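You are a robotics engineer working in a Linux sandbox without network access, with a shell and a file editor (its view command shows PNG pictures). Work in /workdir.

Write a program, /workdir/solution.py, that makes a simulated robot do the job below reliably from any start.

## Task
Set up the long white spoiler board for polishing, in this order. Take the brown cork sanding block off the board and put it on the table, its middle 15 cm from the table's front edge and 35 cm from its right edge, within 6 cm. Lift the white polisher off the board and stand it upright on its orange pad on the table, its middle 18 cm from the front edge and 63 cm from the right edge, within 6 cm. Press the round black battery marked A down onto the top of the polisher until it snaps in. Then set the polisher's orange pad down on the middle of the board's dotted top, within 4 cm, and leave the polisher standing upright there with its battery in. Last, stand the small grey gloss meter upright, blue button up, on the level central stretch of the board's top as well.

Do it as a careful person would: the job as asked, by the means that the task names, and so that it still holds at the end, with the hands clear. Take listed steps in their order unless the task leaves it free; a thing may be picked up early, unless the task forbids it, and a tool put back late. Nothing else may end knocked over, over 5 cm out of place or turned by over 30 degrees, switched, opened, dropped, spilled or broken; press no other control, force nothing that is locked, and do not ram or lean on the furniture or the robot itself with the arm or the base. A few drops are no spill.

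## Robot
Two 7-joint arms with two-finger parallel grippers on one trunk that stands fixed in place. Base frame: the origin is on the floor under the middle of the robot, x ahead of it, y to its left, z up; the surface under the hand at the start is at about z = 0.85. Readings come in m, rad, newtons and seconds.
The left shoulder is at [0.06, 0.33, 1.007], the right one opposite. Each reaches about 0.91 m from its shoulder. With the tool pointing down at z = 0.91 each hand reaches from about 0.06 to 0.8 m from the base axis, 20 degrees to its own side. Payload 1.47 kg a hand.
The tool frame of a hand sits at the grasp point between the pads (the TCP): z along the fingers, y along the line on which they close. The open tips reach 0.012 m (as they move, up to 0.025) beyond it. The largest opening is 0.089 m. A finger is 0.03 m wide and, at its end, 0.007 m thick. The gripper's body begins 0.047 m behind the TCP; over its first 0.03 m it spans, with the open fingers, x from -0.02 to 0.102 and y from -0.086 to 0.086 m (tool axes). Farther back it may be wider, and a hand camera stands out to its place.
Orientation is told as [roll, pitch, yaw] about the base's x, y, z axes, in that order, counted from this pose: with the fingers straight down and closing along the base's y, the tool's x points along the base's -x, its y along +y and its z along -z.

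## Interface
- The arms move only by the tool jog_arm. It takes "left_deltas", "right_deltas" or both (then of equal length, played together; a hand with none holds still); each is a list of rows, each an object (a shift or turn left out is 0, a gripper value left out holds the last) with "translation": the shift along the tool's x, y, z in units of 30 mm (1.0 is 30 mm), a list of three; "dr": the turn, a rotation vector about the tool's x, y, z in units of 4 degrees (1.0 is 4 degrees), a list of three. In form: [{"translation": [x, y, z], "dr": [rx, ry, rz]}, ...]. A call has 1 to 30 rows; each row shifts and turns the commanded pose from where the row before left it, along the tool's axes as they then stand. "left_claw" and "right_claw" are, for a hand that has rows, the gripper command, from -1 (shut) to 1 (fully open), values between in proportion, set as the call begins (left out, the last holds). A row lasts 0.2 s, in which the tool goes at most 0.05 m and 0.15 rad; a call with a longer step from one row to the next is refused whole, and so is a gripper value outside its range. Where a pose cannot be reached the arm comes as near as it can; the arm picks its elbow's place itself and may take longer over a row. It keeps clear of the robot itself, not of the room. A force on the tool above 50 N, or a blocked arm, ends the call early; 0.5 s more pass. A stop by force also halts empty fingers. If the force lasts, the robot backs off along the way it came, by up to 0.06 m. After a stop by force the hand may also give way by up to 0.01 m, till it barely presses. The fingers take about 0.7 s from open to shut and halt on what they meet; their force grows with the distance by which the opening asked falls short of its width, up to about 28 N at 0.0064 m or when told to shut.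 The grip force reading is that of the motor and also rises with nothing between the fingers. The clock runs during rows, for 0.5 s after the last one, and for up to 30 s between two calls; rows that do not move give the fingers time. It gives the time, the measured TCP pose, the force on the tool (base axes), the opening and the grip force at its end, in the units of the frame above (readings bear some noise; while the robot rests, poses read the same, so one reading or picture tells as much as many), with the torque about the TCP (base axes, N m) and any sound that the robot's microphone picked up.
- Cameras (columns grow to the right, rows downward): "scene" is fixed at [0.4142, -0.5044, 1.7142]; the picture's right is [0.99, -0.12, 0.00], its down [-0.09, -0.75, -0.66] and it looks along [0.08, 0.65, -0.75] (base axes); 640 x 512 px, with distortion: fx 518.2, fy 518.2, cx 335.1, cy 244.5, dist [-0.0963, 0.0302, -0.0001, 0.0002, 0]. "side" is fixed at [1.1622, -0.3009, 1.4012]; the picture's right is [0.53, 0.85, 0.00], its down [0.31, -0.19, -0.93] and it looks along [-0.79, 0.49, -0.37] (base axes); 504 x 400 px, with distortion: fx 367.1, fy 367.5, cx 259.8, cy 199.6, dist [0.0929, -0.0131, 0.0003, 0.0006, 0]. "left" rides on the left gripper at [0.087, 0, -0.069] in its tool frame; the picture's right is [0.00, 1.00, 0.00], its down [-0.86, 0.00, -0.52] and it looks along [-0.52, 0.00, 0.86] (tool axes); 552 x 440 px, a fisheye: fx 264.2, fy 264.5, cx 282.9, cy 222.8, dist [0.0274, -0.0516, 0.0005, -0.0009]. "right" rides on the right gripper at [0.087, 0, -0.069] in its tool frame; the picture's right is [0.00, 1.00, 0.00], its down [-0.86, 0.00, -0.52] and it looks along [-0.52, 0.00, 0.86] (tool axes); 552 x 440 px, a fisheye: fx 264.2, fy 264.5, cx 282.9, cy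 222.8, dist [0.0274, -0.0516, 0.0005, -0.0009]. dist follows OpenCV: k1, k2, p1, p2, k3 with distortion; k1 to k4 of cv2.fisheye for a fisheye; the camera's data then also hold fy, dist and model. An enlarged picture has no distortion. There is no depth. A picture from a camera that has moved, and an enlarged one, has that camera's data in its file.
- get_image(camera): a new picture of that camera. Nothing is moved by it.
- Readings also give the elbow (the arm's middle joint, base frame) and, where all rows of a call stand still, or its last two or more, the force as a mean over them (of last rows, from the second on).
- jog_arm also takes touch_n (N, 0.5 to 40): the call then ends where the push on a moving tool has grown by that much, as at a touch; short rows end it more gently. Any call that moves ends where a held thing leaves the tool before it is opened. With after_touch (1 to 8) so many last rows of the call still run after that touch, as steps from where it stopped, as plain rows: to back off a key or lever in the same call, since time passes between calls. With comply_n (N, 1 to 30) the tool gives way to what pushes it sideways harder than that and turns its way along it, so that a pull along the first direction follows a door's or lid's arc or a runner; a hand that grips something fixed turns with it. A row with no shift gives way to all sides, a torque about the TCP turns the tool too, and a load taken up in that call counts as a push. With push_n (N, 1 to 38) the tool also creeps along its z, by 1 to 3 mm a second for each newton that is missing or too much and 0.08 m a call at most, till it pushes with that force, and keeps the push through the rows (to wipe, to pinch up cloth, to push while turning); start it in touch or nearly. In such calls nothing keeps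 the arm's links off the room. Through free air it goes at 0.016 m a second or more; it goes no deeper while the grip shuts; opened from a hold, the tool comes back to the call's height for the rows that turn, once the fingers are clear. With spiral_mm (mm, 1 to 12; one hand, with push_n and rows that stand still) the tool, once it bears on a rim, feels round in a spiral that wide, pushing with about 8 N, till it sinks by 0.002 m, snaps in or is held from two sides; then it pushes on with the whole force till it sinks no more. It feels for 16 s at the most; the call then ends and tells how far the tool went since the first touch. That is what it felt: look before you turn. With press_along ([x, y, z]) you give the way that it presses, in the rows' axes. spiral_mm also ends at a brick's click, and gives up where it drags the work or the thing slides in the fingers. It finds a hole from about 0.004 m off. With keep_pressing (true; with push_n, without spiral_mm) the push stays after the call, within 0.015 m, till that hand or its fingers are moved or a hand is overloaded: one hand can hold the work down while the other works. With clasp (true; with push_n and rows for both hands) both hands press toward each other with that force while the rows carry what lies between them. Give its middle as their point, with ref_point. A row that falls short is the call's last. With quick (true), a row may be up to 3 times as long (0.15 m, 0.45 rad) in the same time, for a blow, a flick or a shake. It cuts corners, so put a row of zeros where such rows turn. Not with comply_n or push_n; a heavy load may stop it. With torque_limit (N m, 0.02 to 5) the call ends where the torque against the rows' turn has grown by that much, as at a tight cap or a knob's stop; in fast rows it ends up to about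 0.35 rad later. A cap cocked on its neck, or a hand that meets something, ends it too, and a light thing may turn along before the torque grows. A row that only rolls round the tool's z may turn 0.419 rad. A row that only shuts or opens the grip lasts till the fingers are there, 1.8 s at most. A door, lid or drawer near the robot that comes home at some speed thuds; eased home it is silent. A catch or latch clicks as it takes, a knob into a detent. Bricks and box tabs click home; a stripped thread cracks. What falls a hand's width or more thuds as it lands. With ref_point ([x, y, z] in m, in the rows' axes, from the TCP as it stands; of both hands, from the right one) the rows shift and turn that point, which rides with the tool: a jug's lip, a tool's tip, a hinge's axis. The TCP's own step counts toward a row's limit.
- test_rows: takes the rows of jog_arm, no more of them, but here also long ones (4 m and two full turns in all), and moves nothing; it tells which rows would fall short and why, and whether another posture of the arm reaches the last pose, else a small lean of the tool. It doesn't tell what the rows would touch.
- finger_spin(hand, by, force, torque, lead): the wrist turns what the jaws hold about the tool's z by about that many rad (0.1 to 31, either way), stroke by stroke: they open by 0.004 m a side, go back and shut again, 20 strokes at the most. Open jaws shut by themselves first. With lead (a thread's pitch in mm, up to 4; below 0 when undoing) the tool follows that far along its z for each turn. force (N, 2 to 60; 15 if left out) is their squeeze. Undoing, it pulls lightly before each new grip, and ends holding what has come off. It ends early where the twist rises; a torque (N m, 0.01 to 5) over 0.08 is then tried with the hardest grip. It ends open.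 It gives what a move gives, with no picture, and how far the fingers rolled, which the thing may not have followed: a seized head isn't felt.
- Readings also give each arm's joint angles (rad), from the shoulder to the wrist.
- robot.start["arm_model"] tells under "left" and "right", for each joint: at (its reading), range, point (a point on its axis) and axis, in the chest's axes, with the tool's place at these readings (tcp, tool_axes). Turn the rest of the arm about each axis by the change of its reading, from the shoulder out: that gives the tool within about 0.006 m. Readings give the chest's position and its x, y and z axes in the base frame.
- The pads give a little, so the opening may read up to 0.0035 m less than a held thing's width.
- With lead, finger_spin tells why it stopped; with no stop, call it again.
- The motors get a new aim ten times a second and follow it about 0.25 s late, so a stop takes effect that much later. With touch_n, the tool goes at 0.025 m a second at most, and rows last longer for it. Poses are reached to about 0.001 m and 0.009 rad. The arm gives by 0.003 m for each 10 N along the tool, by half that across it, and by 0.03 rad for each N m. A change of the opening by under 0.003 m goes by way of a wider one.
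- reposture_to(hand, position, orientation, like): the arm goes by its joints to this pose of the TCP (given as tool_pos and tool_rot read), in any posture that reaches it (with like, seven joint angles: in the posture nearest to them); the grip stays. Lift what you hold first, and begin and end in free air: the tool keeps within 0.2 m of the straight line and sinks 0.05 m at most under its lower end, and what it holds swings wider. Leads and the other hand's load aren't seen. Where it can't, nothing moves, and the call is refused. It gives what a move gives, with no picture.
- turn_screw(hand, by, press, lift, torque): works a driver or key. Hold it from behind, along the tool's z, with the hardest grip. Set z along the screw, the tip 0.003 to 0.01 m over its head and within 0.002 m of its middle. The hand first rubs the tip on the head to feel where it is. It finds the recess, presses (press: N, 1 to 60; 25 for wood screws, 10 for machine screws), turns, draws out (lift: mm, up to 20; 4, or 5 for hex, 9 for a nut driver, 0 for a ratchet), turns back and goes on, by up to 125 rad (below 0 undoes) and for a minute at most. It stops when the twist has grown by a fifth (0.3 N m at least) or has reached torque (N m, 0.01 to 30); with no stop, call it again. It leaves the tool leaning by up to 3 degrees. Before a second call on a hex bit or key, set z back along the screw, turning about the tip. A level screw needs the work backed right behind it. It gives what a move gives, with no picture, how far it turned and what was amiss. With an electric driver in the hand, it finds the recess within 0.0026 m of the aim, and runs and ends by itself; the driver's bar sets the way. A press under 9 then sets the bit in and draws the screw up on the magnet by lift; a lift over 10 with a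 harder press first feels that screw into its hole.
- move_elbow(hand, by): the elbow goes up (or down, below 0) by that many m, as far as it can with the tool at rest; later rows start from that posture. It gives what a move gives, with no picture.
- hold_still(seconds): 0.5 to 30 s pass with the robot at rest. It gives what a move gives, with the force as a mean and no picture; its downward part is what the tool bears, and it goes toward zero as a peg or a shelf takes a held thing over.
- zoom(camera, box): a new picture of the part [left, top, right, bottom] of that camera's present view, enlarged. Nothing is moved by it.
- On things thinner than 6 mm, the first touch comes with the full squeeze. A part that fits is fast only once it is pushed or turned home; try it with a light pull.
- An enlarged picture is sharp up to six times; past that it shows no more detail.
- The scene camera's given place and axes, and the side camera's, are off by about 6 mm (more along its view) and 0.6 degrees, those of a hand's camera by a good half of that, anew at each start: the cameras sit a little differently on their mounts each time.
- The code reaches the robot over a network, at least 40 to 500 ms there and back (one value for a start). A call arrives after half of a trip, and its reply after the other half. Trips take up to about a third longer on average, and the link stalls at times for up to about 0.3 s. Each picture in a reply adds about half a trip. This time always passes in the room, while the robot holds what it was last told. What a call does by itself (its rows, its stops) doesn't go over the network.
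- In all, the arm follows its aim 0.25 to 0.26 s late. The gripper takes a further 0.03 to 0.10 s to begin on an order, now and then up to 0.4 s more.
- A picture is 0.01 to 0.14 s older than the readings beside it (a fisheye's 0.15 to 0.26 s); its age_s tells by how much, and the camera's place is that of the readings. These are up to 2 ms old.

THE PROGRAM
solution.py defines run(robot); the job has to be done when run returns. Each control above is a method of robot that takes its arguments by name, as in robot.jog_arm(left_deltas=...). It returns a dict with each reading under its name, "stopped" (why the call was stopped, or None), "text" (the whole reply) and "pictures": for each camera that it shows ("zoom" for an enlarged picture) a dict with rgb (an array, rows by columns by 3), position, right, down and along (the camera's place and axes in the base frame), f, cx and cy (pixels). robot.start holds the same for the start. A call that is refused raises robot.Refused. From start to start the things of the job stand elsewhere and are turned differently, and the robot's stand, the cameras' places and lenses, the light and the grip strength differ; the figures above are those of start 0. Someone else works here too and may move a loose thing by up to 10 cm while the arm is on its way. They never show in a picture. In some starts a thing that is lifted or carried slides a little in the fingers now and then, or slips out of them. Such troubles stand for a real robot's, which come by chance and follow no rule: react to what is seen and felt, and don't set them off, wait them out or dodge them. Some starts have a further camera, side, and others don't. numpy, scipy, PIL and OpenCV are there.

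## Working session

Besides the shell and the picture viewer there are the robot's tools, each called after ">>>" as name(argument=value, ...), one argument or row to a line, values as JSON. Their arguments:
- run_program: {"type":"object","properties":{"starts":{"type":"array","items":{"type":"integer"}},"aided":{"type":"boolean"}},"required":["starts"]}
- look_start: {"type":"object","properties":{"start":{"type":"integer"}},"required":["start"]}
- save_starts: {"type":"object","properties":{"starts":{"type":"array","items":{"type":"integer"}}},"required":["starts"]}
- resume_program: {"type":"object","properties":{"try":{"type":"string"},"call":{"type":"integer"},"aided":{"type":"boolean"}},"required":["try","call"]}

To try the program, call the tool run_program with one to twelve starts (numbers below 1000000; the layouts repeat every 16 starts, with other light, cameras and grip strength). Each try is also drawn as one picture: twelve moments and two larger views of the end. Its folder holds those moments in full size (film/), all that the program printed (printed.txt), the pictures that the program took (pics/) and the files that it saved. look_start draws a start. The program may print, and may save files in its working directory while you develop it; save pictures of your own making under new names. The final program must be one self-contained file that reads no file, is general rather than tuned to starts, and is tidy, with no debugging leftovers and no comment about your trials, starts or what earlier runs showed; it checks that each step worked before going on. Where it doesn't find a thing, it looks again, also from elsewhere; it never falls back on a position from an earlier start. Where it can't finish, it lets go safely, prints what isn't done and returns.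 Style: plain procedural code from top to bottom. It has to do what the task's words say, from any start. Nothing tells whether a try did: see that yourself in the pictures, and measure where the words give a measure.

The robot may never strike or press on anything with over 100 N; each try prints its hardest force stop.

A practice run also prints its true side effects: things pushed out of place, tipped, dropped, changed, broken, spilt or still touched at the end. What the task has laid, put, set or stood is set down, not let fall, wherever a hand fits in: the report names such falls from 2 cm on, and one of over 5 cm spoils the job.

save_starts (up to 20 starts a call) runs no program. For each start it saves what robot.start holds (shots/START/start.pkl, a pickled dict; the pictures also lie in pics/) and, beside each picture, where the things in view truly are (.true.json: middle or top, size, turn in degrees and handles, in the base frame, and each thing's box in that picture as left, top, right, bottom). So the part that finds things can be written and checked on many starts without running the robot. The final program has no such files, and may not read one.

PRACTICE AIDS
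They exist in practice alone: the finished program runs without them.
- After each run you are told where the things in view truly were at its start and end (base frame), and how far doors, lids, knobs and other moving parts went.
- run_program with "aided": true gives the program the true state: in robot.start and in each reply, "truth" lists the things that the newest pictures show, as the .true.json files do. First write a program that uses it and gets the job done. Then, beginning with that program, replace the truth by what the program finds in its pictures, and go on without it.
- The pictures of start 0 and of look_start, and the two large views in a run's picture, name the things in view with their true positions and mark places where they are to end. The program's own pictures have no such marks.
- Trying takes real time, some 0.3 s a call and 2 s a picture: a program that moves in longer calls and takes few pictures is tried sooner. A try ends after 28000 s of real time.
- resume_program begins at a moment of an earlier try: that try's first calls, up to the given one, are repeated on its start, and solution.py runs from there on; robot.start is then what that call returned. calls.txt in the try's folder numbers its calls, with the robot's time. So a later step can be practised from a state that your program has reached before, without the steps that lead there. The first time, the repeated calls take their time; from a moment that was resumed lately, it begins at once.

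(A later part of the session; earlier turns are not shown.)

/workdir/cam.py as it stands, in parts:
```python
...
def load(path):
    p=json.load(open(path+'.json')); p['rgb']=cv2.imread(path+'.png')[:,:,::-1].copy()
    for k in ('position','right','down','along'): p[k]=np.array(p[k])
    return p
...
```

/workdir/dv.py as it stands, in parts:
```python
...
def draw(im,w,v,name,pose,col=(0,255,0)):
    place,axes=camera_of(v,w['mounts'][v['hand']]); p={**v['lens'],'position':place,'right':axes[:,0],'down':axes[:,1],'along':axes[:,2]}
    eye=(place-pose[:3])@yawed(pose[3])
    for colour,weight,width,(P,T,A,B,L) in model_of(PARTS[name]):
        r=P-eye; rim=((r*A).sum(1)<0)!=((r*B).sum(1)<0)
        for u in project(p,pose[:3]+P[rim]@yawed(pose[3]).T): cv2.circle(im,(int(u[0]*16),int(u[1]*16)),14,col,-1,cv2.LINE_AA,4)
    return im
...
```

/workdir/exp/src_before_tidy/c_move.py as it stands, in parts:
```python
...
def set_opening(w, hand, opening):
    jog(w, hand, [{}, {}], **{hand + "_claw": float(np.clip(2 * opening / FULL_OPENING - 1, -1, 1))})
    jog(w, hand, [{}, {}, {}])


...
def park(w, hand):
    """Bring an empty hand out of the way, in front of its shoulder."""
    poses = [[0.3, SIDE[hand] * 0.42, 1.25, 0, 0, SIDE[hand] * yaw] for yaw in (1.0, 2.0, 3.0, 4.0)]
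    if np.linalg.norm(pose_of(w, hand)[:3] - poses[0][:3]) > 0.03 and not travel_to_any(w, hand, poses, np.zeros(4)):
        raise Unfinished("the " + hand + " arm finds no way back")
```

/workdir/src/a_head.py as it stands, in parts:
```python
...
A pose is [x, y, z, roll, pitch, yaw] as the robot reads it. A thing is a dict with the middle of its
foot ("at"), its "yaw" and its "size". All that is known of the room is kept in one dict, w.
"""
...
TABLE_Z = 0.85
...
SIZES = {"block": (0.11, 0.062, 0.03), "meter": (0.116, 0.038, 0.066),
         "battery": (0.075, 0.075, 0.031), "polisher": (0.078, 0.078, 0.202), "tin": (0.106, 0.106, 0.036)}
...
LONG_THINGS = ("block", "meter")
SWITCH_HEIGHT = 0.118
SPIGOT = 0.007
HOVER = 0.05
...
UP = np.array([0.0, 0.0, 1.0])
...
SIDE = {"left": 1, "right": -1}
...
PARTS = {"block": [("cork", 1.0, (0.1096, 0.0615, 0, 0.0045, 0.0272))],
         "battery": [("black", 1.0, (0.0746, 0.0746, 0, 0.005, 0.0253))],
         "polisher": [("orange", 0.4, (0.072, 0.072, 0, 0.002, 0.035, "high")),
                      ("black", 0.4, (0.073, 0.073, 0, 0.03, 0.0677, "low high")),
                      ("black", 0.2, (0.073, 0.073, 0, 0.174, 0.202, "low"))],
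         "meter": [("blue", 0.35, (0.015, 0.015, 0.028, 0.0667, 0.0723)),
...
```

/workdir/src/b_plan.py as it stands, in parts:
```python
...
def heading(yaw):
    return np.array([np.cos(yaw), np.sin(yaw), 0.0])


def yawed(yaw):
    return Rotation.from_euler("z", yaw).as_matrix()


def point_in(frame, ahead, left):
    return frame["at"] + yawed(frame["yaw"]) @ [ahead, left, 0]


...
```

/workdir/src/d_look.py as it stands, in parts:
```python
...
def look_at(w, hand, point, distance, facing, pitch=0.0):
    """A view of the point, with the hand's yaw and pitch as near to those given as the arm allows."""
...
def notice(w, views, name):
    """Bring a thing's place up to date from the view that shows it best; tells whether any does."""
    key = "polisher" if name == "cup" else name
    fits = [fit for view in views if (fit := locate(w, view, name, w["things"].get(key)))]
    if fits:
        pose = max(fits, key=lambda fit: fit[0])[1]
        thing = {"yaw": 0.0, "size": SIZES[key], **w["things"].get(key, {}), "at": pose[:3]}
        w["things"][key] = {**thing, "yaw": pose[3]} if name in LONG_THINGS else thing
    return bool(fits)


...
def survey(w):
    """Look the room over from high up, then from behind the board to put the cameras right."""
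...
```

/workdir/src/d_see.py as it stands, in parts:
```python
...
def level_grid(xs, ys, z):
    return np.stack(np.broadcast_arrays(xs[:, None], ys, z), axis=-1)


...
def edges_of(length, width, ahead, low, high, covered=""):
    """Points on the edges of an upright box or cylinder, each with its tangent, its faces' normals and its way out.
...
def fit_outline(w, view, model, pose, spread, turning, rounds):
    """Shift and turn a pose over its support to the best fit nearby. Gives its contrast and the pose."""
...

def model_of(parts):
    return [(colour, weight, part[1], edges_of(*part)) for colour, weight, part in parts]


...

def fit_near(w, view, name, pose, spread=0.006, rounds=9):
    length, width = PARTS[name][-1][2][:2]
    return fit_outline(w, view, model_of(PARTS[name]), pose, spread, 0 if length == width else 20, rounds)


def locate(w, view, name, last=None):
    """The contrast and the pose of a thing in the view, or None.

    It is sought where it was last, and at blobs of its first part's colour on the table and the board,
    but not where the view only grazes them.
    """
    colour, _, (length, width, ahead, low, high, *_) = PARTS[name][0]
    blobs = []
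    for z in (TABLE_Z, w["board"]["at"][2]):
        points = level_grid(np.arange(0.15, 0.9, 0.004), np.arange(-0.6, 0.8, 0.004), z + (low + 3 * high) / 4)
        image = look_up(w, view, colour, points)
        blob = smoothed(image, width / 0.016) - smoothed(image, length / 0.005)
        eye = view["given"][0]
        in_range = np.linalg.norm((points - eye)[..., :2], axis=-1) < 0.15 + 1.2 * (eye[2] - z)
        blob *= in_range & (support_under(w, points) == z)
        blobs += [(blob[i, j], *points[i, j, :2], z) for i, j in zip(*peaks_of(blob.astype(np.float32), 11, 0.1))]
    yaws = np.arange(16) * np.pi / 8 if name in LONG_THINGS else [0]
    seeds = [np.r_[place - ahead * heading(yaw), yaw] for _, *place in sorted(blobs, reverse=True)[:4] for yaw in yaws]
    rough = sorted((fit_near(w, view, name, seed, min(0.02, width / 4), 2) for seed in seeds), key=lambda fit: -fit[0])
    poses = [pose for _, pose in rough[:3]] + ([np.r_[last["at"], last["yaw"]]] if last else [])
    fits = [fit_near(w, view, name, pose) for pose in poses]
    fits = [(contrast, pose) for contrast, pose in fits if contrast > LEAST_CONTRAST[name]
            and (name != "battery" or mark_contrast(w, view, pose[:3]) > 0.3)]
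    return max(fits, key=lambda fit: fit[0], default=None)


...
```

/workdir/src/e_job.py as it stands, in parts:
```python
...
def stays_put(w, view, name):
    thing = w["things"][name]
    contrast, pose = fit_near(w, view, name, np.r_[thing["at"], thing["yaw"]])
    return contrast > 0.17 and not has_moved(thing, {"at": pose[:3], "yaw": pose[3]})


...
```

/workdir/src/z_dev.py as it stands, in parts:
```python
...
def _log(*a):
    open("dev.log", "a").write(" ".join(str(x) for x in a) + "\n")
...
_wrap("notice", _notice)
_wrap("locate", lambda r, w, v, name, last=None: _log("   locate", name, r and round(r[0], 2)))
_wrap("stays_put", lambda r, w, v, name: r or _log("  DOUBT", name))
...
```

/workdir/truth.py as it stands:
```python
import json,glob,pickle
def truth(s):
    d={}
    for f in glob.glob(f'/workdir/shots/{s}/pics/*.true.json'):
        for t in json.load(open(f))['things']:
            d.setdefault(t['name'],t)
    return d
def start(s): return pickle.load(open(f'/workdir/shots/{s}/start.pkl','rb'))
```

View /workdir/m.png

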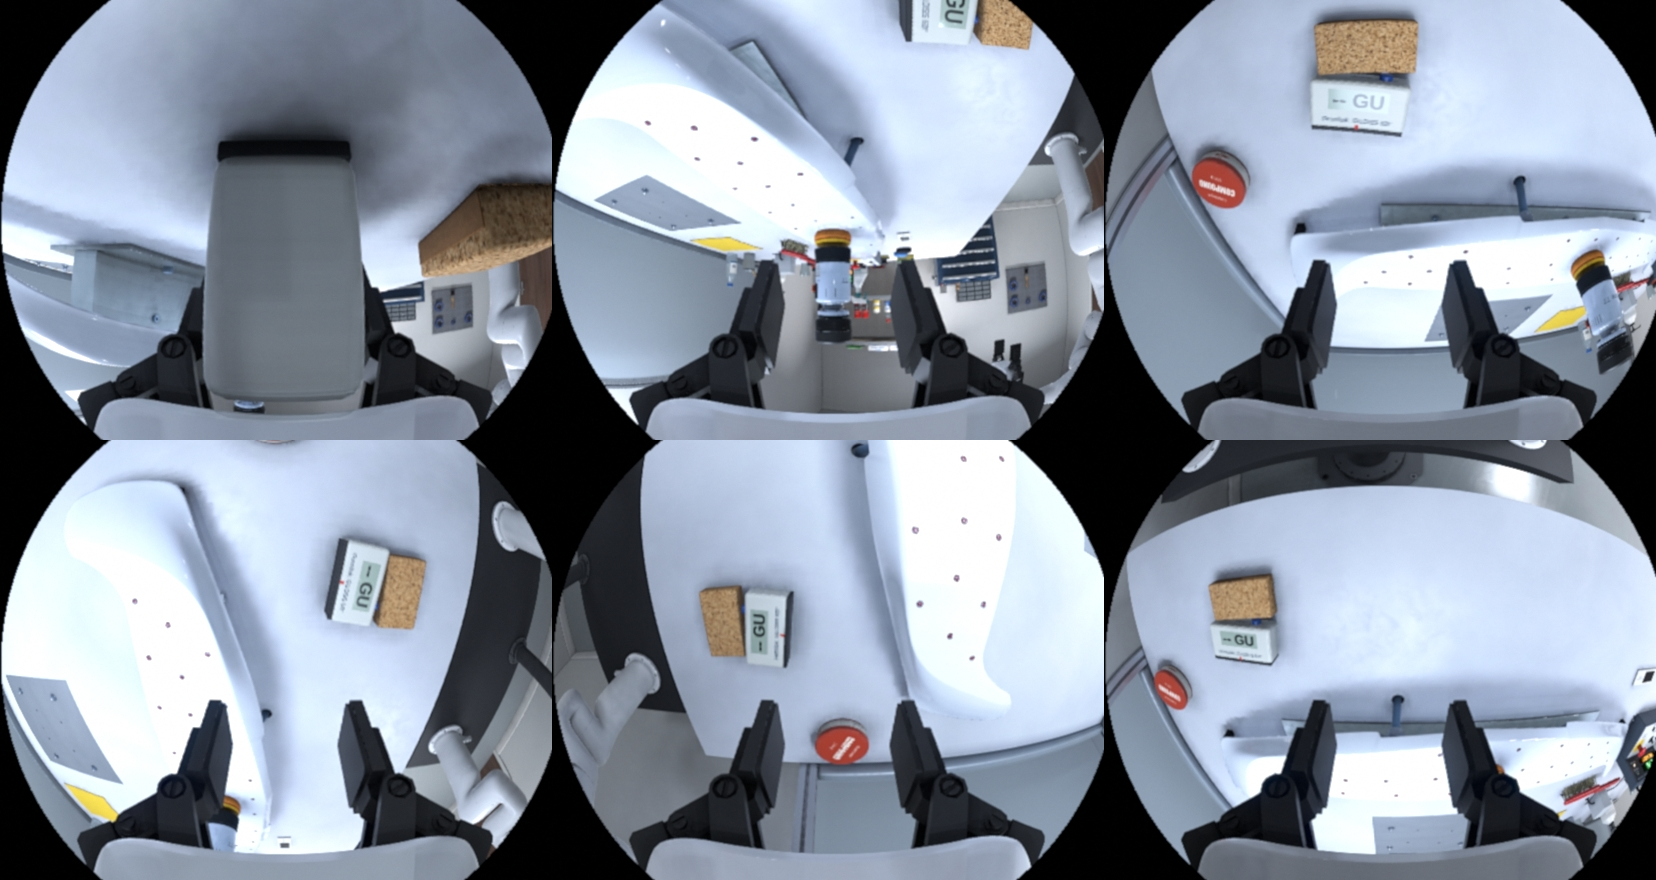

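```bash
cd /workdir && for d in runs/0{14,15,16,17,20,23,26}_*; do if [ -f $d/printed.txt ]; then n=$(grep -c "not in the fingers" $d/printed.txt); [ $n -gt 0 ] && echo $d $(grep "not in the fingers" $d/printed.txt | awk '{print $2}' | tr '\n' ' '); fi; done; ls -d runs/0{14,15,16,17,20,23,26}_* | wc -l; ls runs | cut -c1-3 | uniq -c | tr '\n' ' '; cat shots/1/pics/*right*.true.json | head -c 2500
```

```text
runs/014_start331 battery
runs/020_start402 meter
runs/020_start403 battery meter
runs/020_start404 block meter
runs/023_start415 battery battery
runs/023_start416 meter
runs/026_start1009 block meter
runs/026_start1016 block
52
      1 002       1 003       1 004       1 005       6 006       1 007       8 008       2 009       9 010       1 011       6 012      11 013      10 014       1 015       1 016       4 017       1 018       1 019      12 020       1 021       1 022      12 023       1 024       1 025      12 026 {"time_s": 0.0, "things": [{"name": "sanding block", "centre": [0.67, 0.364, 0.975], "size": [0.11, 0.062, 0.03], "yaw": 23.0, "tilt": 0, "foot_top_z": [0.96, 0.99], "box": [450, 275, 479, 318]}, {"name": "front table strip", "top": [0.39, 0.48, 0.85], "size": [1.88, 0.24], "yaw": -90.0}, {"name": "rotary polisher", "centre": [0.68, 0.061, 1.077], "size": [0.092, 0.077, 0.17], "yaw": -121.0, "tilt": 0, "foot_top_z": [0.991, 1.162], "box": [331, 304, 401, 398]}, {"name": "spoiler top", "top": [0.705, 0.24, 0.96], "size": [0.52, 0.124], "yaw": -90.0}, {"name": "gloss meter", "centre": [0.527, -0.187, 0.883], "size": [0.116, 0.038, 0.066], "yaw": 77.0, "tilt": 0, "foot_top_z": [0.85, 0.916], "box": [210, 212, 269, 251]}, {"name": "read button", "centre": [0.533, -0.16, 0.919], "handles": [[0.533, -0.16, 0.923]], "moves": "slides", "axis": [0.0, 0.0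, -1.0], "now": -0.0, "shut_open": [0.0, 0.003], "box": [248, 240, 256, 249]}, {"name": "battery pack", "centre": [0.42, 0.32, 0.865], "size": [0.075, 0.075, 0.031], "yaw": -90.0, "tilt": 0, "foot_top_z": [0.85, 0.881], "box": [449, 168, 480, 204]}]}
```

```bash
cd /workdir && cp -r src src_v1 && cp solution.py solution_v1.py && cat cover2.py && echo ------ && cat fake.py | head -60 && echo ------ && cat dv.py && cat rep.py && wc -l src/* && nproc && cat runs/026_start1009/pics/203_right.json | head -c 900
```

```text
from cover import *
def job(a):
    return block(a)
if __name__=='__main__':
    with mp.Pool() as P:
        for tx,ty,dx in((.26,-.55,.035),(.31,-.5,0),(.31,-.55,.035)):
            for dy in(-.02,.08,.17):
                print(tx,ty,dx,dy,''.join(P.map(block,[(tx,ty,dx,dy,y) for y in (60,75,84,90,96,105)])),flush=True)
------
"""Kinematic stand-in for the robot (no physics), for planning checks."""
import numpy as np, json, sys, time, importlib
from scipy.spatial.transform import Rotation as Rot
from truth import truth, start
import solution as S
class Fake:
    class Refused(Exception): pass
    def __init__(s,n):
        s.start=start(n); s.T=truth(n); s.start['truth']=list(s.T.values()); s.now=dict(s.start)
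        s.w={'arms':s.start['arm_model'],'now':s.start}; s.held={}; s.calls=0; s.rows=0; s.minm=9
        if 'battery pack' not in s.T:
            b=s.T['spoiler top']['top']; s.T['battery pack']={'name':'battery pack','centre':[b[0]-.285,b[1]+.08,.865],'yaw':-90,'tilt':0,'foot_top_z':[.85,.881]}
    def reply(s):
        r=dict(s.now); r.pop('pictures',0); r['stopped']=None; r['text']=''; r['truth']=list(s.T.values())
        for h in('left','right'): r[h+'_mean force']=[0,0,0]
        return r
    def get_image(s,camera): return s.reply()
    def hold_still(s,seconds): return s.reply()
    def jog_arm(s,**k):
        s.calls+=1
        for h in('left','right'):
            if h+'_deltas' not in k: continue
            pose=np.r_[s.now[h+'_tool_pos'],s.now[h+'_tool_rot']]; p=pose[:3].copy(); R=S.axes_of(pose); q=np.array([s.now[h+'_joint angles']])
            p0,R0=p.copy(),R.copy()
            if h+'_claw' in k:
                o=(k[h+'_claw']+1)/2*0.089; s.now[h+'_gripper_force']=0; s.held.pop(h,None)
                if o<0.001:
                    n=min(S.NAMES,key=lambda n:np.linalg.norm(np.array(s.T[S.NAMES[n]]['centre'])-p)); o=S.GRIP_WIDTHS[n]; s.held[h]=S.NAMES[n]; s.now[h+'_gripper_force']=25
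                s.now[h+'_grip_width']=o
            for row in k[h+'_deltas']:
                s.rows+=1
                t=np.array(row.get('translation',[0,0,0]))*.03; r=np.radians(np.array(row.get('dr',[0,0,0]))*4)
                assert np.linalg.norm(t)<=.05 and np.linalg.norm(r)<=.15,(t,r)
                if 'touch_n' in k and (R@t)[2]<0 and h in s.held and min(abs(s.T[s.held[h]]['foot_top_z'][0]+p[2]-p0[2]-z) for z in(.85,.96,1.045))<0.001: break
                p=p+R@t; R=R@Rot.from_rotvec(r).as_matrix()
                for _ in range(4):
                    pl,tu,P,A=S.arm_chain(s.w,h,q); e=np.r_[p-pl[0],Rot.from_matrix(R@tu[0].T).as_rotvec()]
                    J=np.c_[np.cross(A[0],pl[0]-P[0]),A[0]]; q=q+J@np.linalg.solve(J.T@J+1e-4*np.eye(6),e)
                L=np.array(s.w['arms'][h]['range']); mm=np.minimum(q-L[:,0],L[:,1]-q).min(); s.minm=min(s.minm,mm)
                if mm<0.03: print('LIMIT',h,q.round(2),p.round(2))
            s.now[h+'_tool_pos']=list(p); s.now[h+'_tool_rot']=list(Rot.from_matrix(R@S.TOOL_DOWN).as_euler('xyz')); s.now[h+'_joint angles']=list(q[0].round(3))
            if h in s.held:
                t=s.T[s.held[h]]; c=p+R@R0.T@(np.array(t['centre'])-p0); dz=c[2]-t['centre'][2]
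                t['centre']=list(c); t['foot_top_z']=[z+dz for z in t['foot_top_z']]; t['yaw']+=np.degrees(Rot.from_matrix(R@R0.T).as_euler('xyz')[2])
        return s.reply()
if __name__=='__main__':
    np.set_printoptions(precision=3,suppress=True,linewidth=160)
    for n in map(int,sys.argv[1:]):
        f=Fake(n); t=time.time(); print('==== start',n)
        try: S.run(f)
        except S.Unfinished as e: print('UNFINISHED',e)
        print('calls',f.calls,'rows',f.rows,'cpu %.1f'%(time.time()-t),'min margin %.2f'%f.minm)
------
import glob,pickle,numpy as np,cv2,re,sys,time
from data import label,true_thing,NAMES
exec(''.join(open('/workdir/src/%s.py'%n).read() for n in('a_head','b_plan','c_move','d_see','d_look')))
np.set_printoptions(precision=3,suppress=True,linewidth=170)
from cam import project
def views(run,pat='*'):
    for f in sorted(glob.glob(f'/workdir/runs/{run}/view_{pat}.pkl')):
        d=pickle.load(open(f,'rb')); d['id']=re.search(r'runs/(\d+)_start(\d+)/view_(\d+)',f).expand(r'\1/\2/\3'); yield d
def one(i):
    a,b,c=i.split('/'); return next(views(f'{a}_start{b}','%03d_*'%int(c)))
def wv(d): return {k:d[k] for k in('board','table','things','mounts')},view_of(d['hand'],d['pic'])
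def bgr(d): return label(d['pic']['rgb'][:,:,::-1],d['id']+' '+d['tag'])
def draw(im,w,v,name,pose,col=(0,255,0)):
    place,axes=camera_of(v,w['mounts'][v['hand']]); p={**v['lens'],'position':place,'right':axes[:,0],'down':axes[:,1],'along':axes[:,2]}
    eye=(place-pose[:3])@yawed(pose[3])
    for colour,weight,width,(P,T,A,B,L) in model_of(PARTS[name]):
        r=P-eye; rim=((r*A).sum(1)<0)!=((r*B).sum(1)<0)
        for u in project(p,pose[:3]+P[rim]@yawed(pose[3]).T): cv2.circle(im,(int(u[0]*16),int(u[1]*16)),14,col,-1,cv2.LINE_AA,4)
    return im
def sheet(ims,n=3):
    ims=[i if i.ndim==3 else cv2.cvtColor(np.clip(i*255,0,255).astype('uint8'),cv2.COLOR_GRAY2BGR) for i in ims]
    while len(ims)%n: ims.append(np.zeros_like(ims[0]))
    cv2.imwrite('/workdir/m.png',np.vstack([np.hstack(ims[i:i+n]) for i in range(0,len(ims),n)]))
if __name__=='__main__': sheet([bgr(one(i)) for i in sys.argv[1:]])
import sys,glob,re,numpy as np
for f in sorted(glob.glob(f'/workdir/runs/{sys.argv[1]}*/dev.log')):
    L=open(f).read().split('\n'); out=[]; tag=''
    for l in L:
        if l.startswith('view'): tag=l.split()[1]+':'+l.split()[2]
        m=re.match(r'  notice (\w+) (True|False).*err (\[.*?\]|None) (\S+) tilt (\S+)',l)
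        if m:
            n,ok,e,a,t=m.groups()
            if ok=='False': out.append(f'{tag} {n} unseen')
            elif e!='None' and not tag.startswith('2:'):
                e=np.array(e[1:-1].split(),float)
                if np.hypot(*e[:2])>(2.5 if n=='cup' else 5) or (n in('block','meter') and abs(float(a))>4) or float(t)>3: out.append(f'{tag} {n} err {e[:2]} {a} tilt {t}')
        elif re.match(r'NO|NUDGE|  DOUBT|map False',l): out.append(l.strip()[:110])
        elif l.startswith('  jog') and not re.search(r"touch_n': (3|3.8|14.7|6.2)}.*force on the tool|push_n': 20}  snap",l): out.append(l.strip()[:170])
        elif l.startswith('switch') and (l.split()[1]=='None' or abs(float(l.split()[1])+32)>5): out.append(l)
        elif l.startswith('plan') and '0.036' in l.split()[3]: out.append('staged '+l.split()[2])
    print(f.split('/')[-2],'views',sum(l.startswith('view') for l in L),'|',' ; '.join(out))
   55 src/a_head.py
  287 src/b_plan.py
   78 src/c_move.py
   85 src/d_look.py
  263 src/d_see.py
   58 src/d_truth.py
  456 src/e_job.py
   53 src/z_dev.py
 1335 total
2
{"position": [0.3546, -0.1252, 1.1769], "right": [0.0037, 1.0, -0.0025], "down": [0.6654, -0.0006, 0.7464], "along": [0.7464, -0.0044, -0.6654], "f": 264.2, "cx": 282.9, "cy": 222.8, "fy": 264.5, "dist": [0.0274, -0.0516, 0.0005, -0.0009], "model": "fisheye", "age_s": 0.188}
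```

```bash
cd /workdir && cat cover.py; cat data.py | head -30; cat src/a_head.py | sed -n 12,55p >/dev/null; ls runs/020_start402/view* | head -40 | sed 's/.*view_//' | tr '\n' ' '; grep -h "locate meter" runs/02[03]_*/dev.log | awk '{print $3}' | sort | uniq -c | tr '\n' ';'
```

```text
import os; os.environ['OMP_NUM_THREADS']=os.environ['OPENBLAS_NUM_THREADS']='1'
from dv import *
import dv, multiprocessing as mp, copy
exec(open('src/e_job.py').read(),dv.__dict__)
from truth import start
d=one('023/413/5'); st=start(13); p=one('017/220/21')
def world(tx,ty):
    now=dict(d['now'])
    for k in('left_joint angles','left_tool_pos','left_tool_rot'): now[k]=p['now'][k]
    w=dict(mapped=True,arms=st['arm_model'],now=now,held=None)
    w['table']={'at':np.array([tx,ty,.85]),'yaw':0.}; w['board']={'at':np.array([tx+.445,ty+.74,.96]),'yaw':0.}
    T=lambda n,x,y,z,yaw=0.:{'at':np.array([tx+x,ty+y,z]),'yaw':yaw,'size':SIZES[n]}
    w['things']={'polisher':T('polisher',.418,.553,.96,-.03),'battery':T('battery',.16,.82,.85),'tin':T('tin',.335,.09,.85),'meter':T('meter',.3,.4,.85,1.3),'block':T('block',.445,.85,.96)}
    return w,T
def attempt(w,hands,name,spots):
    for hand in hands:
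        og=dv.spots_round(w['table'],(.2,.67+.15*SIDE[hand]),.08,range(0,360,45))
        h=dv.plan_grasp(w,hand,name,spots,False)
        if h: return ('D' if hand==hands[0] else 'd'),h
        h=dv.plan_grasp(w,hand,name,og,True)
        if h: return ('S' if hand==hands[0] else 's'),h
    return '-',None
def block(a):
    tx,ty,dx,dy,yaw=a; w,T=world(tx,ty); w['things']['block']=T('block',.445+dx,.74+dy,.96,np.radians(yaw))
    k,h=attempt(w,('left','right'),'block',dv.goal_round(w['table'],(.15,.35),.06,.035,range(0,360,45))['spots'])
    if h is None: return '   -   '
    g=np.degrees(h['grasp'][3:]); return '%s%s%s%+03d '%(k,'r' if abs(g[0])>1 else '.','k' if abs(wrap(g[2]-yaw,180))>1 else '.',g[1])
if __name__=='__main__':
    yaws=(0,30,60,75,90,105,120,150)
    with mp.Pool() as P:
        for tx,ty in eval(sys.argv[1]):
            for dx in eval(sys.argv[2]):
                for dy in(-.02,.08,.17,.26):
                    t=time.time(); print(tx,ty,dx,dy,''.join(P.map(block,[(tx,ty,dx,dy,y) for y in yaws])),'%.0fs'%(time.time()-t),flush=True)
import glob,pickle,numpy as np,cv2,re
NAMES = {"block": "sanding block", "meter": "gloss meter", "battery": "battery pack", "polisher": "rotary polisher"}
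def shots(pat='*',run='*'):
    for f in sorted(glob.glob(f'/workdir/runs/{run}/shot_*_{pat}.pkl')):
        d=pickle.load(open(f,'rb')); d['file']=f; d['id']=re.search(r'runs/(\d+)_start(\d+)/shot_(\d+)',f).expand(r'\1/\2/\3'); yield d
def label(im,t):
    im=np.ascontiguousarray(im); cv2.putText(im,t,(4,16),0,0.55,(0,255,0),1,cv2.LINE_AA); return im
def true_thing(d,name):
    T={t['name']:t for t in d['truth']}
    if NAMES[name] not in T: return None
    t=T[NAMES[name]]; at=np.array([*t['centre'][:2],t['foot_top_z'][0]]); yaw=np.radians(t['yaw'])
    if name=='polisher':
        c,s=np.cos(yaw),np.sin(yaw); at+=np.array([c*.0078-s*.0006,s*.0078+c*.0006,-.031]); yaw+=np.radians(109)
    return {'at':at,'yaw':yaw,'tilt':t['tilt'],'centre':np.array(t['centre'])}
001_look_from-survey.pkl 002_look_from-survey.pkl 003_look_at-survey.pkl 004_look_at-survey.pkl 005_find-close_in.pkl 006_close_in-pick_up.pkl 007_close_in-pick_up.pkl 008_find-set_down.pkl 009_find-close_in.pkl 010_close_in-pick_up.pkl 011_close_in-pick_up.pkl 012_find-set_down.pkl 013_find-close_in.pkl 014_close_in-pick_up.pkl 015_close_in-pick_up.pkl 016_line_up-g.pkl 017_find-close_in.pkl 018_close_in-pick_up.pkl 019_close_in-pick_up.pkl 020_find-set_down.pkl 021_find-close_in.pkl 022_close_in-pick_up.pkl 023_close_in-pick_up.pkl 024_find-is_lost.pkl 025_find-close_in.pkl 026_close_in-pick_up.pkl 027_close_in-pick_up.pkl 028_find-set_down.pkl 029_look_from-check_all.pkl 030_look_from-check_all.pkl       1 0.46;      1 0.47;      1 0.5;      1 0.51;      1 0.52;      2 0.54;      1 0.55;      2 0.56;      2 0.57;      2 0.58;      5 0.59;      6 0.6;      5 0.61;      2 0.62;      2 0.63;      2 0.64;      5 0.65;      8 0.66;      6 0.67;      5 0.68;      5 0.69;      4 0.7;      6 0.71;      6 0.72;     13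 0.73;     13 0.74;      6 0.75;     11 0.76;      8 0.77;      4 0.78;     11 0.79;      9 0.8;     13 0.81;      9 0.82;      5 0.83;      5 0.84;     11 0.85;      2 0.86;      1 0.87;     16 0.88;      2 0.89;      2 0.9;      5 0.91;      4 0.92;      4 0.93;      5 0.94;      2 0.95;      6 0.96;      3 None;
```

```bash
cd /workdir && python - <<'E'
import re
def sub(f,a,b,n=1):
    s=open(f).read(); assert s.count(a)>=1,(f,a); assert n==0 or s.count(a)==n,(f,a,s.count(a)); open(f,'w').write(s.replace(a,b))
H,P,S,L='src/a_head.py','src/b_plan.py','src/d_see.py','src/d_look.py'
sub(H,'''foot ("at"), its "yaw" and its "size". All that is known of the room is kept in one dict, w.''','''foot ("at"), its "yaw", its "lie" and its "size". All that is known of the room is kept in one dict, w.''')
sub(H,'''SWITCH_HEIGHT = 0.118
''','''# A lie is a thing's roll, pitch and yaw from upright, in degrees. For each lie of a fallen meter:
# its lie and its change of yaw after a quarter turn that brings its back end up.
UPRIGHT, ON_END = (0, 0, 0), (0, 90, 180)
FALLEN = {(90, 0, 0): (ON_END, 90), (-90, 0, 0): (ON_END, -90), ON_END: (UPRIGHT, 180), (0, -90, 0): (UPRIGHT, 0)}
SWITCH_HEIGHT = 0.118
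''')
sub(P,'''def point_in(frame''','''def lie_axes(lie):
    return Rotation.from_euler("xyz", lie, degrees=True).as_matrix()


def laid(thing, lie):
    """The same thing, lying another way."""
    return {**thing, "lie": lie, "size": np.abs(lie_axes(lie) @ lie_axes(thing["lie"]).T).round() @ thing["size"]}


def point_in(frame''')
sub(S,'''def model_of(parts):
    return [(colour, weight, part[1], edges_of(*part)) for colour, weight, part in parts]
''','''def model_of(name, lie):
    """The parts of a thing that lies this way, each as its colour, weight, width and edges."""
    axes, size = lie_axes(lie), SIZES["meter"]
    rise = ((np.abs(axes) @ size)[2] * UP - size[2] * axes[:, 2]) / 2
    return [(colour, weight, part[1], edges_of(*part) @ axes.T + np.outer([1, 0, 0, 0, 0], rise)[:, None])
            for colour, weight, part in PARTS[name]]
''')
sub(S,'''def fit_near(w, view, name, pose, spread=0.006, rounds=9):
    length, width = PARTS[name][-1][2][:2]
    return fit_outline(w, view, model_of(PARTS[name]), pose, spread, 0 if length == width else 20, rounds)


def locate(w, view, name, last=None):
    """The contrast and the pose of a thing in the view, or None.
''','''def fit_near(w, view, name, lie, pose, spread=0.006, rounds=9):
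    return fit_outline(w, view, model_of(name, lie), pose, spread, 20 if name in LONG_THINGS else 0, rounds)


def locate(w, view, name, lie, last):
    """The contrast and the pose of a thing that lies this way in the view, or None.
''')
sub(S,'''    colour, _, (length, width, ahead, low, high, *_) = PARTS[name][0]
    blobs = []
    for z in (TABLE_Z, w["board"]["at"][2]):
        points = level_grid(np.arange(0.15, 0.9, 0.004), np.arange(-0.6, 0.8, 0.004), z + (low + 3 * high) / 4)
''','''    colour, _, (length, width, *_) = PARTS[name][0]
    rim = model_of(name, lie)[0][3][0]
    offset, height = rim.mean(axis=0) * [1, 1, 0], rim[:, 2].max() - np.ptp(rim[:, 2]) / 4
    blobs = []
    for z in (TABLE_Z, w["board"]["at"][2]):
        points = level_grid(np.arange(0.15, 0.9, 0.004), np.arange(-0.6, 0.8, 0.004), z + height)
''')
sub(S,'''    seeds = [np.r_[place - ahead * heading(yaw), yaw] for _, *place in sorted(blobs, reverse=True)[:4] for yaw in yaws]
    rough = sorted((fit_near(w, view, name, seed, min(0.02, width / 4), 2) for seed in seeds), key=lambda fit: -fit[0])
    poses = [pose for _, pose in rough[:3]] + ([np.r_[last["at"], last["yaw"]]] if last else [])
    fits = [fit_near(w, view, name, pose) for pose in poses]
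''','''    seeds = [np.r_[place - yawed(yaw) @ offset, yaw] for _, *place in sorted(blobs, reverse=True)[:4] for yaw in yaws]
    rough = [fit_near(w, view, name, lie, seed, min(0.02, width / 4), 2) for seed in seeds]
    poses = [pose for _, pose in sorted(rough, key=lambda fit: -fit[0])[:3]]
    poses += [np.r_[last["at"], last["yaw"]]] if last else []
    fits = [fit_near(w, view, name, lie, pose) for pose in poses]
''')
sub(L,'''    fits = [fit for view in views if (fit := locate(w, view, name, w["things"].get(key)))]
    if fits:
        pose = max(fits, key=lambda fit: fit[0])[1]
        thing = {"yaw": 0.0, "size": SIZES[key], **w["things"].get(key, {}), "at": pose[:3]}
        w["things"][key] = {**thing, "yaw": pose[3]} if name in LONG_THINGS else thing
''','''    last = w["things"].get(key)
    lies = (UPRIGHT, *FALLEN) if name == "meter" else (UPRIGHT,)
    fits = [(*fit, lie) for view in views for lie in lies if (fit := locate(w, view, name, lie, last))]
    if fits:
        _, pose, lie = max(fits, key=lambda fit: fit[0])
        thing = laid(last or {"yaw": 0.0, "lie": UPRIGHT, "size": SIZES[key]}, lie)
        w["things"][key] = {**thing, "at": pose[:3], "yaw": pose[3] if name in LONG_THINGS else thing["yaw"]}
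''')
sub('src/e_job.py','''fit_near(w, view, name, np.r_[thing["at"], thing["yaw"]])''','''fit_near(w, view, name, thing["lie"], np.r_[thing["at"], thing["yaw"]])''')
sub('src/z_dev.py','''lambda r, w, v, name, last=None: _log("   locate", name, r and round(r[0], 2))''','''lambda r, w, v, name, lie, last: (r or lie == UPRIGHT) and _log("   locate", name, r and round(r[0], 2), lie)''')
sub('dv.py','def draw(im,w,v,name,pose,col=(0,255,0)):','def draw(im,w,v,name,pose,col=(0,255,0),lie=(0,0,0)):')
sub('dv.py','model_of(PARTS[name])','model_of(name,lie)')
E
cat > resume.py <<'E'
import pickle
st=pickle.load(open('/workdir/shots/1/start.pkl','rb'))
w = {"robot": robot, "now": robot.start, "arms": st["arm_model"], "mapped": False, "mounts": {hand: np.zeros(6) for hand in SIDE}, "things": {}, "held": None}
set_opening(w,'right',0.089)
survey(w)
w["things"]["polisher"]["size"] = np.add(SIZES["polisher"], (SIZES["battery"][2] - SPIGOT) * UP)
w["things"].pop("battery",None)
pickle.dump({k:w[k] for k in w if k not in('robot','now')},open('w.pkl','wb'))
park(w,'left')
p=np.array([.481,-.161,.85])
for dist,pitch in((.4,0),(.22,0.3),(.2,-.3)):
    for facing in (0,np.pi/2,np.pi,-np.pi/2):
        notice(w,[look_at(w,'right',p,dist,facing,pitch)],'meter')
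E
./build.sh dev; ls shots; python -c "
import pickle
a=pickle.load(open('shots/1/start.pkl','rb'))['arm_model'];b=pickle.load(open('shots/12/start.pkl','rb'))['arm_model']
import numpy as np
print(np.array(a['left']['point'])[0],np.array(b['left']['point'])[0])"
```

```text
1298 solution.py
0
1
10
11
12
13
14
15
16
17
18
19
2
3
4
5
6
7
8
9
[0.06 0.33 0.  ] [0.06 0.33 0.  ]
```

>>> resume_program(
  try="026_start1009",
  call=167,
  aided=true,
)

```text
start 1009: the program ran to its end; ended at 769 s after 59 calls; force stops 0; side effects: none; picture: runs/027_start1009/film.png
truly, at the start (base frame, m): sanding block middle [0.67, 0.364, 0.975], turned 23.0 degrees; front table strip top [0.39, 0.48, 0.85], turned -90.0 degrees; rotary polisher middle [0.68, 0.061, 1.077], turned -121.0 degrees; spoiler top top [0.705, 0.24, 0.96], turned -90.0 degrees; gloss meter middle [0.527, -0.187, 0.883], turned 77.0 degrees; read button middle [0.533, -0.16, 0.919], slid to -0.0 (shut 0.0, open 0.003)
truly, at the end (base frame, m): sanding block middle [0.411, -0.15, 0.865], turned -89.0 degrees; front table strip top [0.39, 0.48, 0.85], turned -90.0 degrees; rotary polisher middle [0.71, 0.26, 1.076], turned -126.0 degrees; spoiler top top [0.705, 0.24, 0.96], turned -90.0 degrees; gloss meter middle [0.539, -0.176, 0.883], turned 75.0 degrees; read button middle [0.546, -0.149, 0.919], slid to -0.0 (shut 0.0, open 0.003); tin lid middle [0.595, -0.41, 0.877], turned -115.0 degrees; compound tin middle [0.595, -0.41, 0.865], turned -115.0 degrees; battery pack middle [0.704, 0.255, 1.172], turned -86.0 degrees
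truly, parts that move: read button slides from 0 (shut) to 3 (open) mm: -0 at the start, -0 to -0 on the way, -0 at the end; speed dial turns from 0 (shut) to 100 (open) degrees: 50 at the start, 50 to 50 on the way, 50 at the end; yellow backing plate turns from 0 (shut) to 360 (open) degrees: 0 at the start, 0 to 8.8 on the way, 8.8 at the end; polisher switch slides from 0 (shut) to 10 (open) mm: -0 at the start, -0 to -0 on the way, -0 at the end
```

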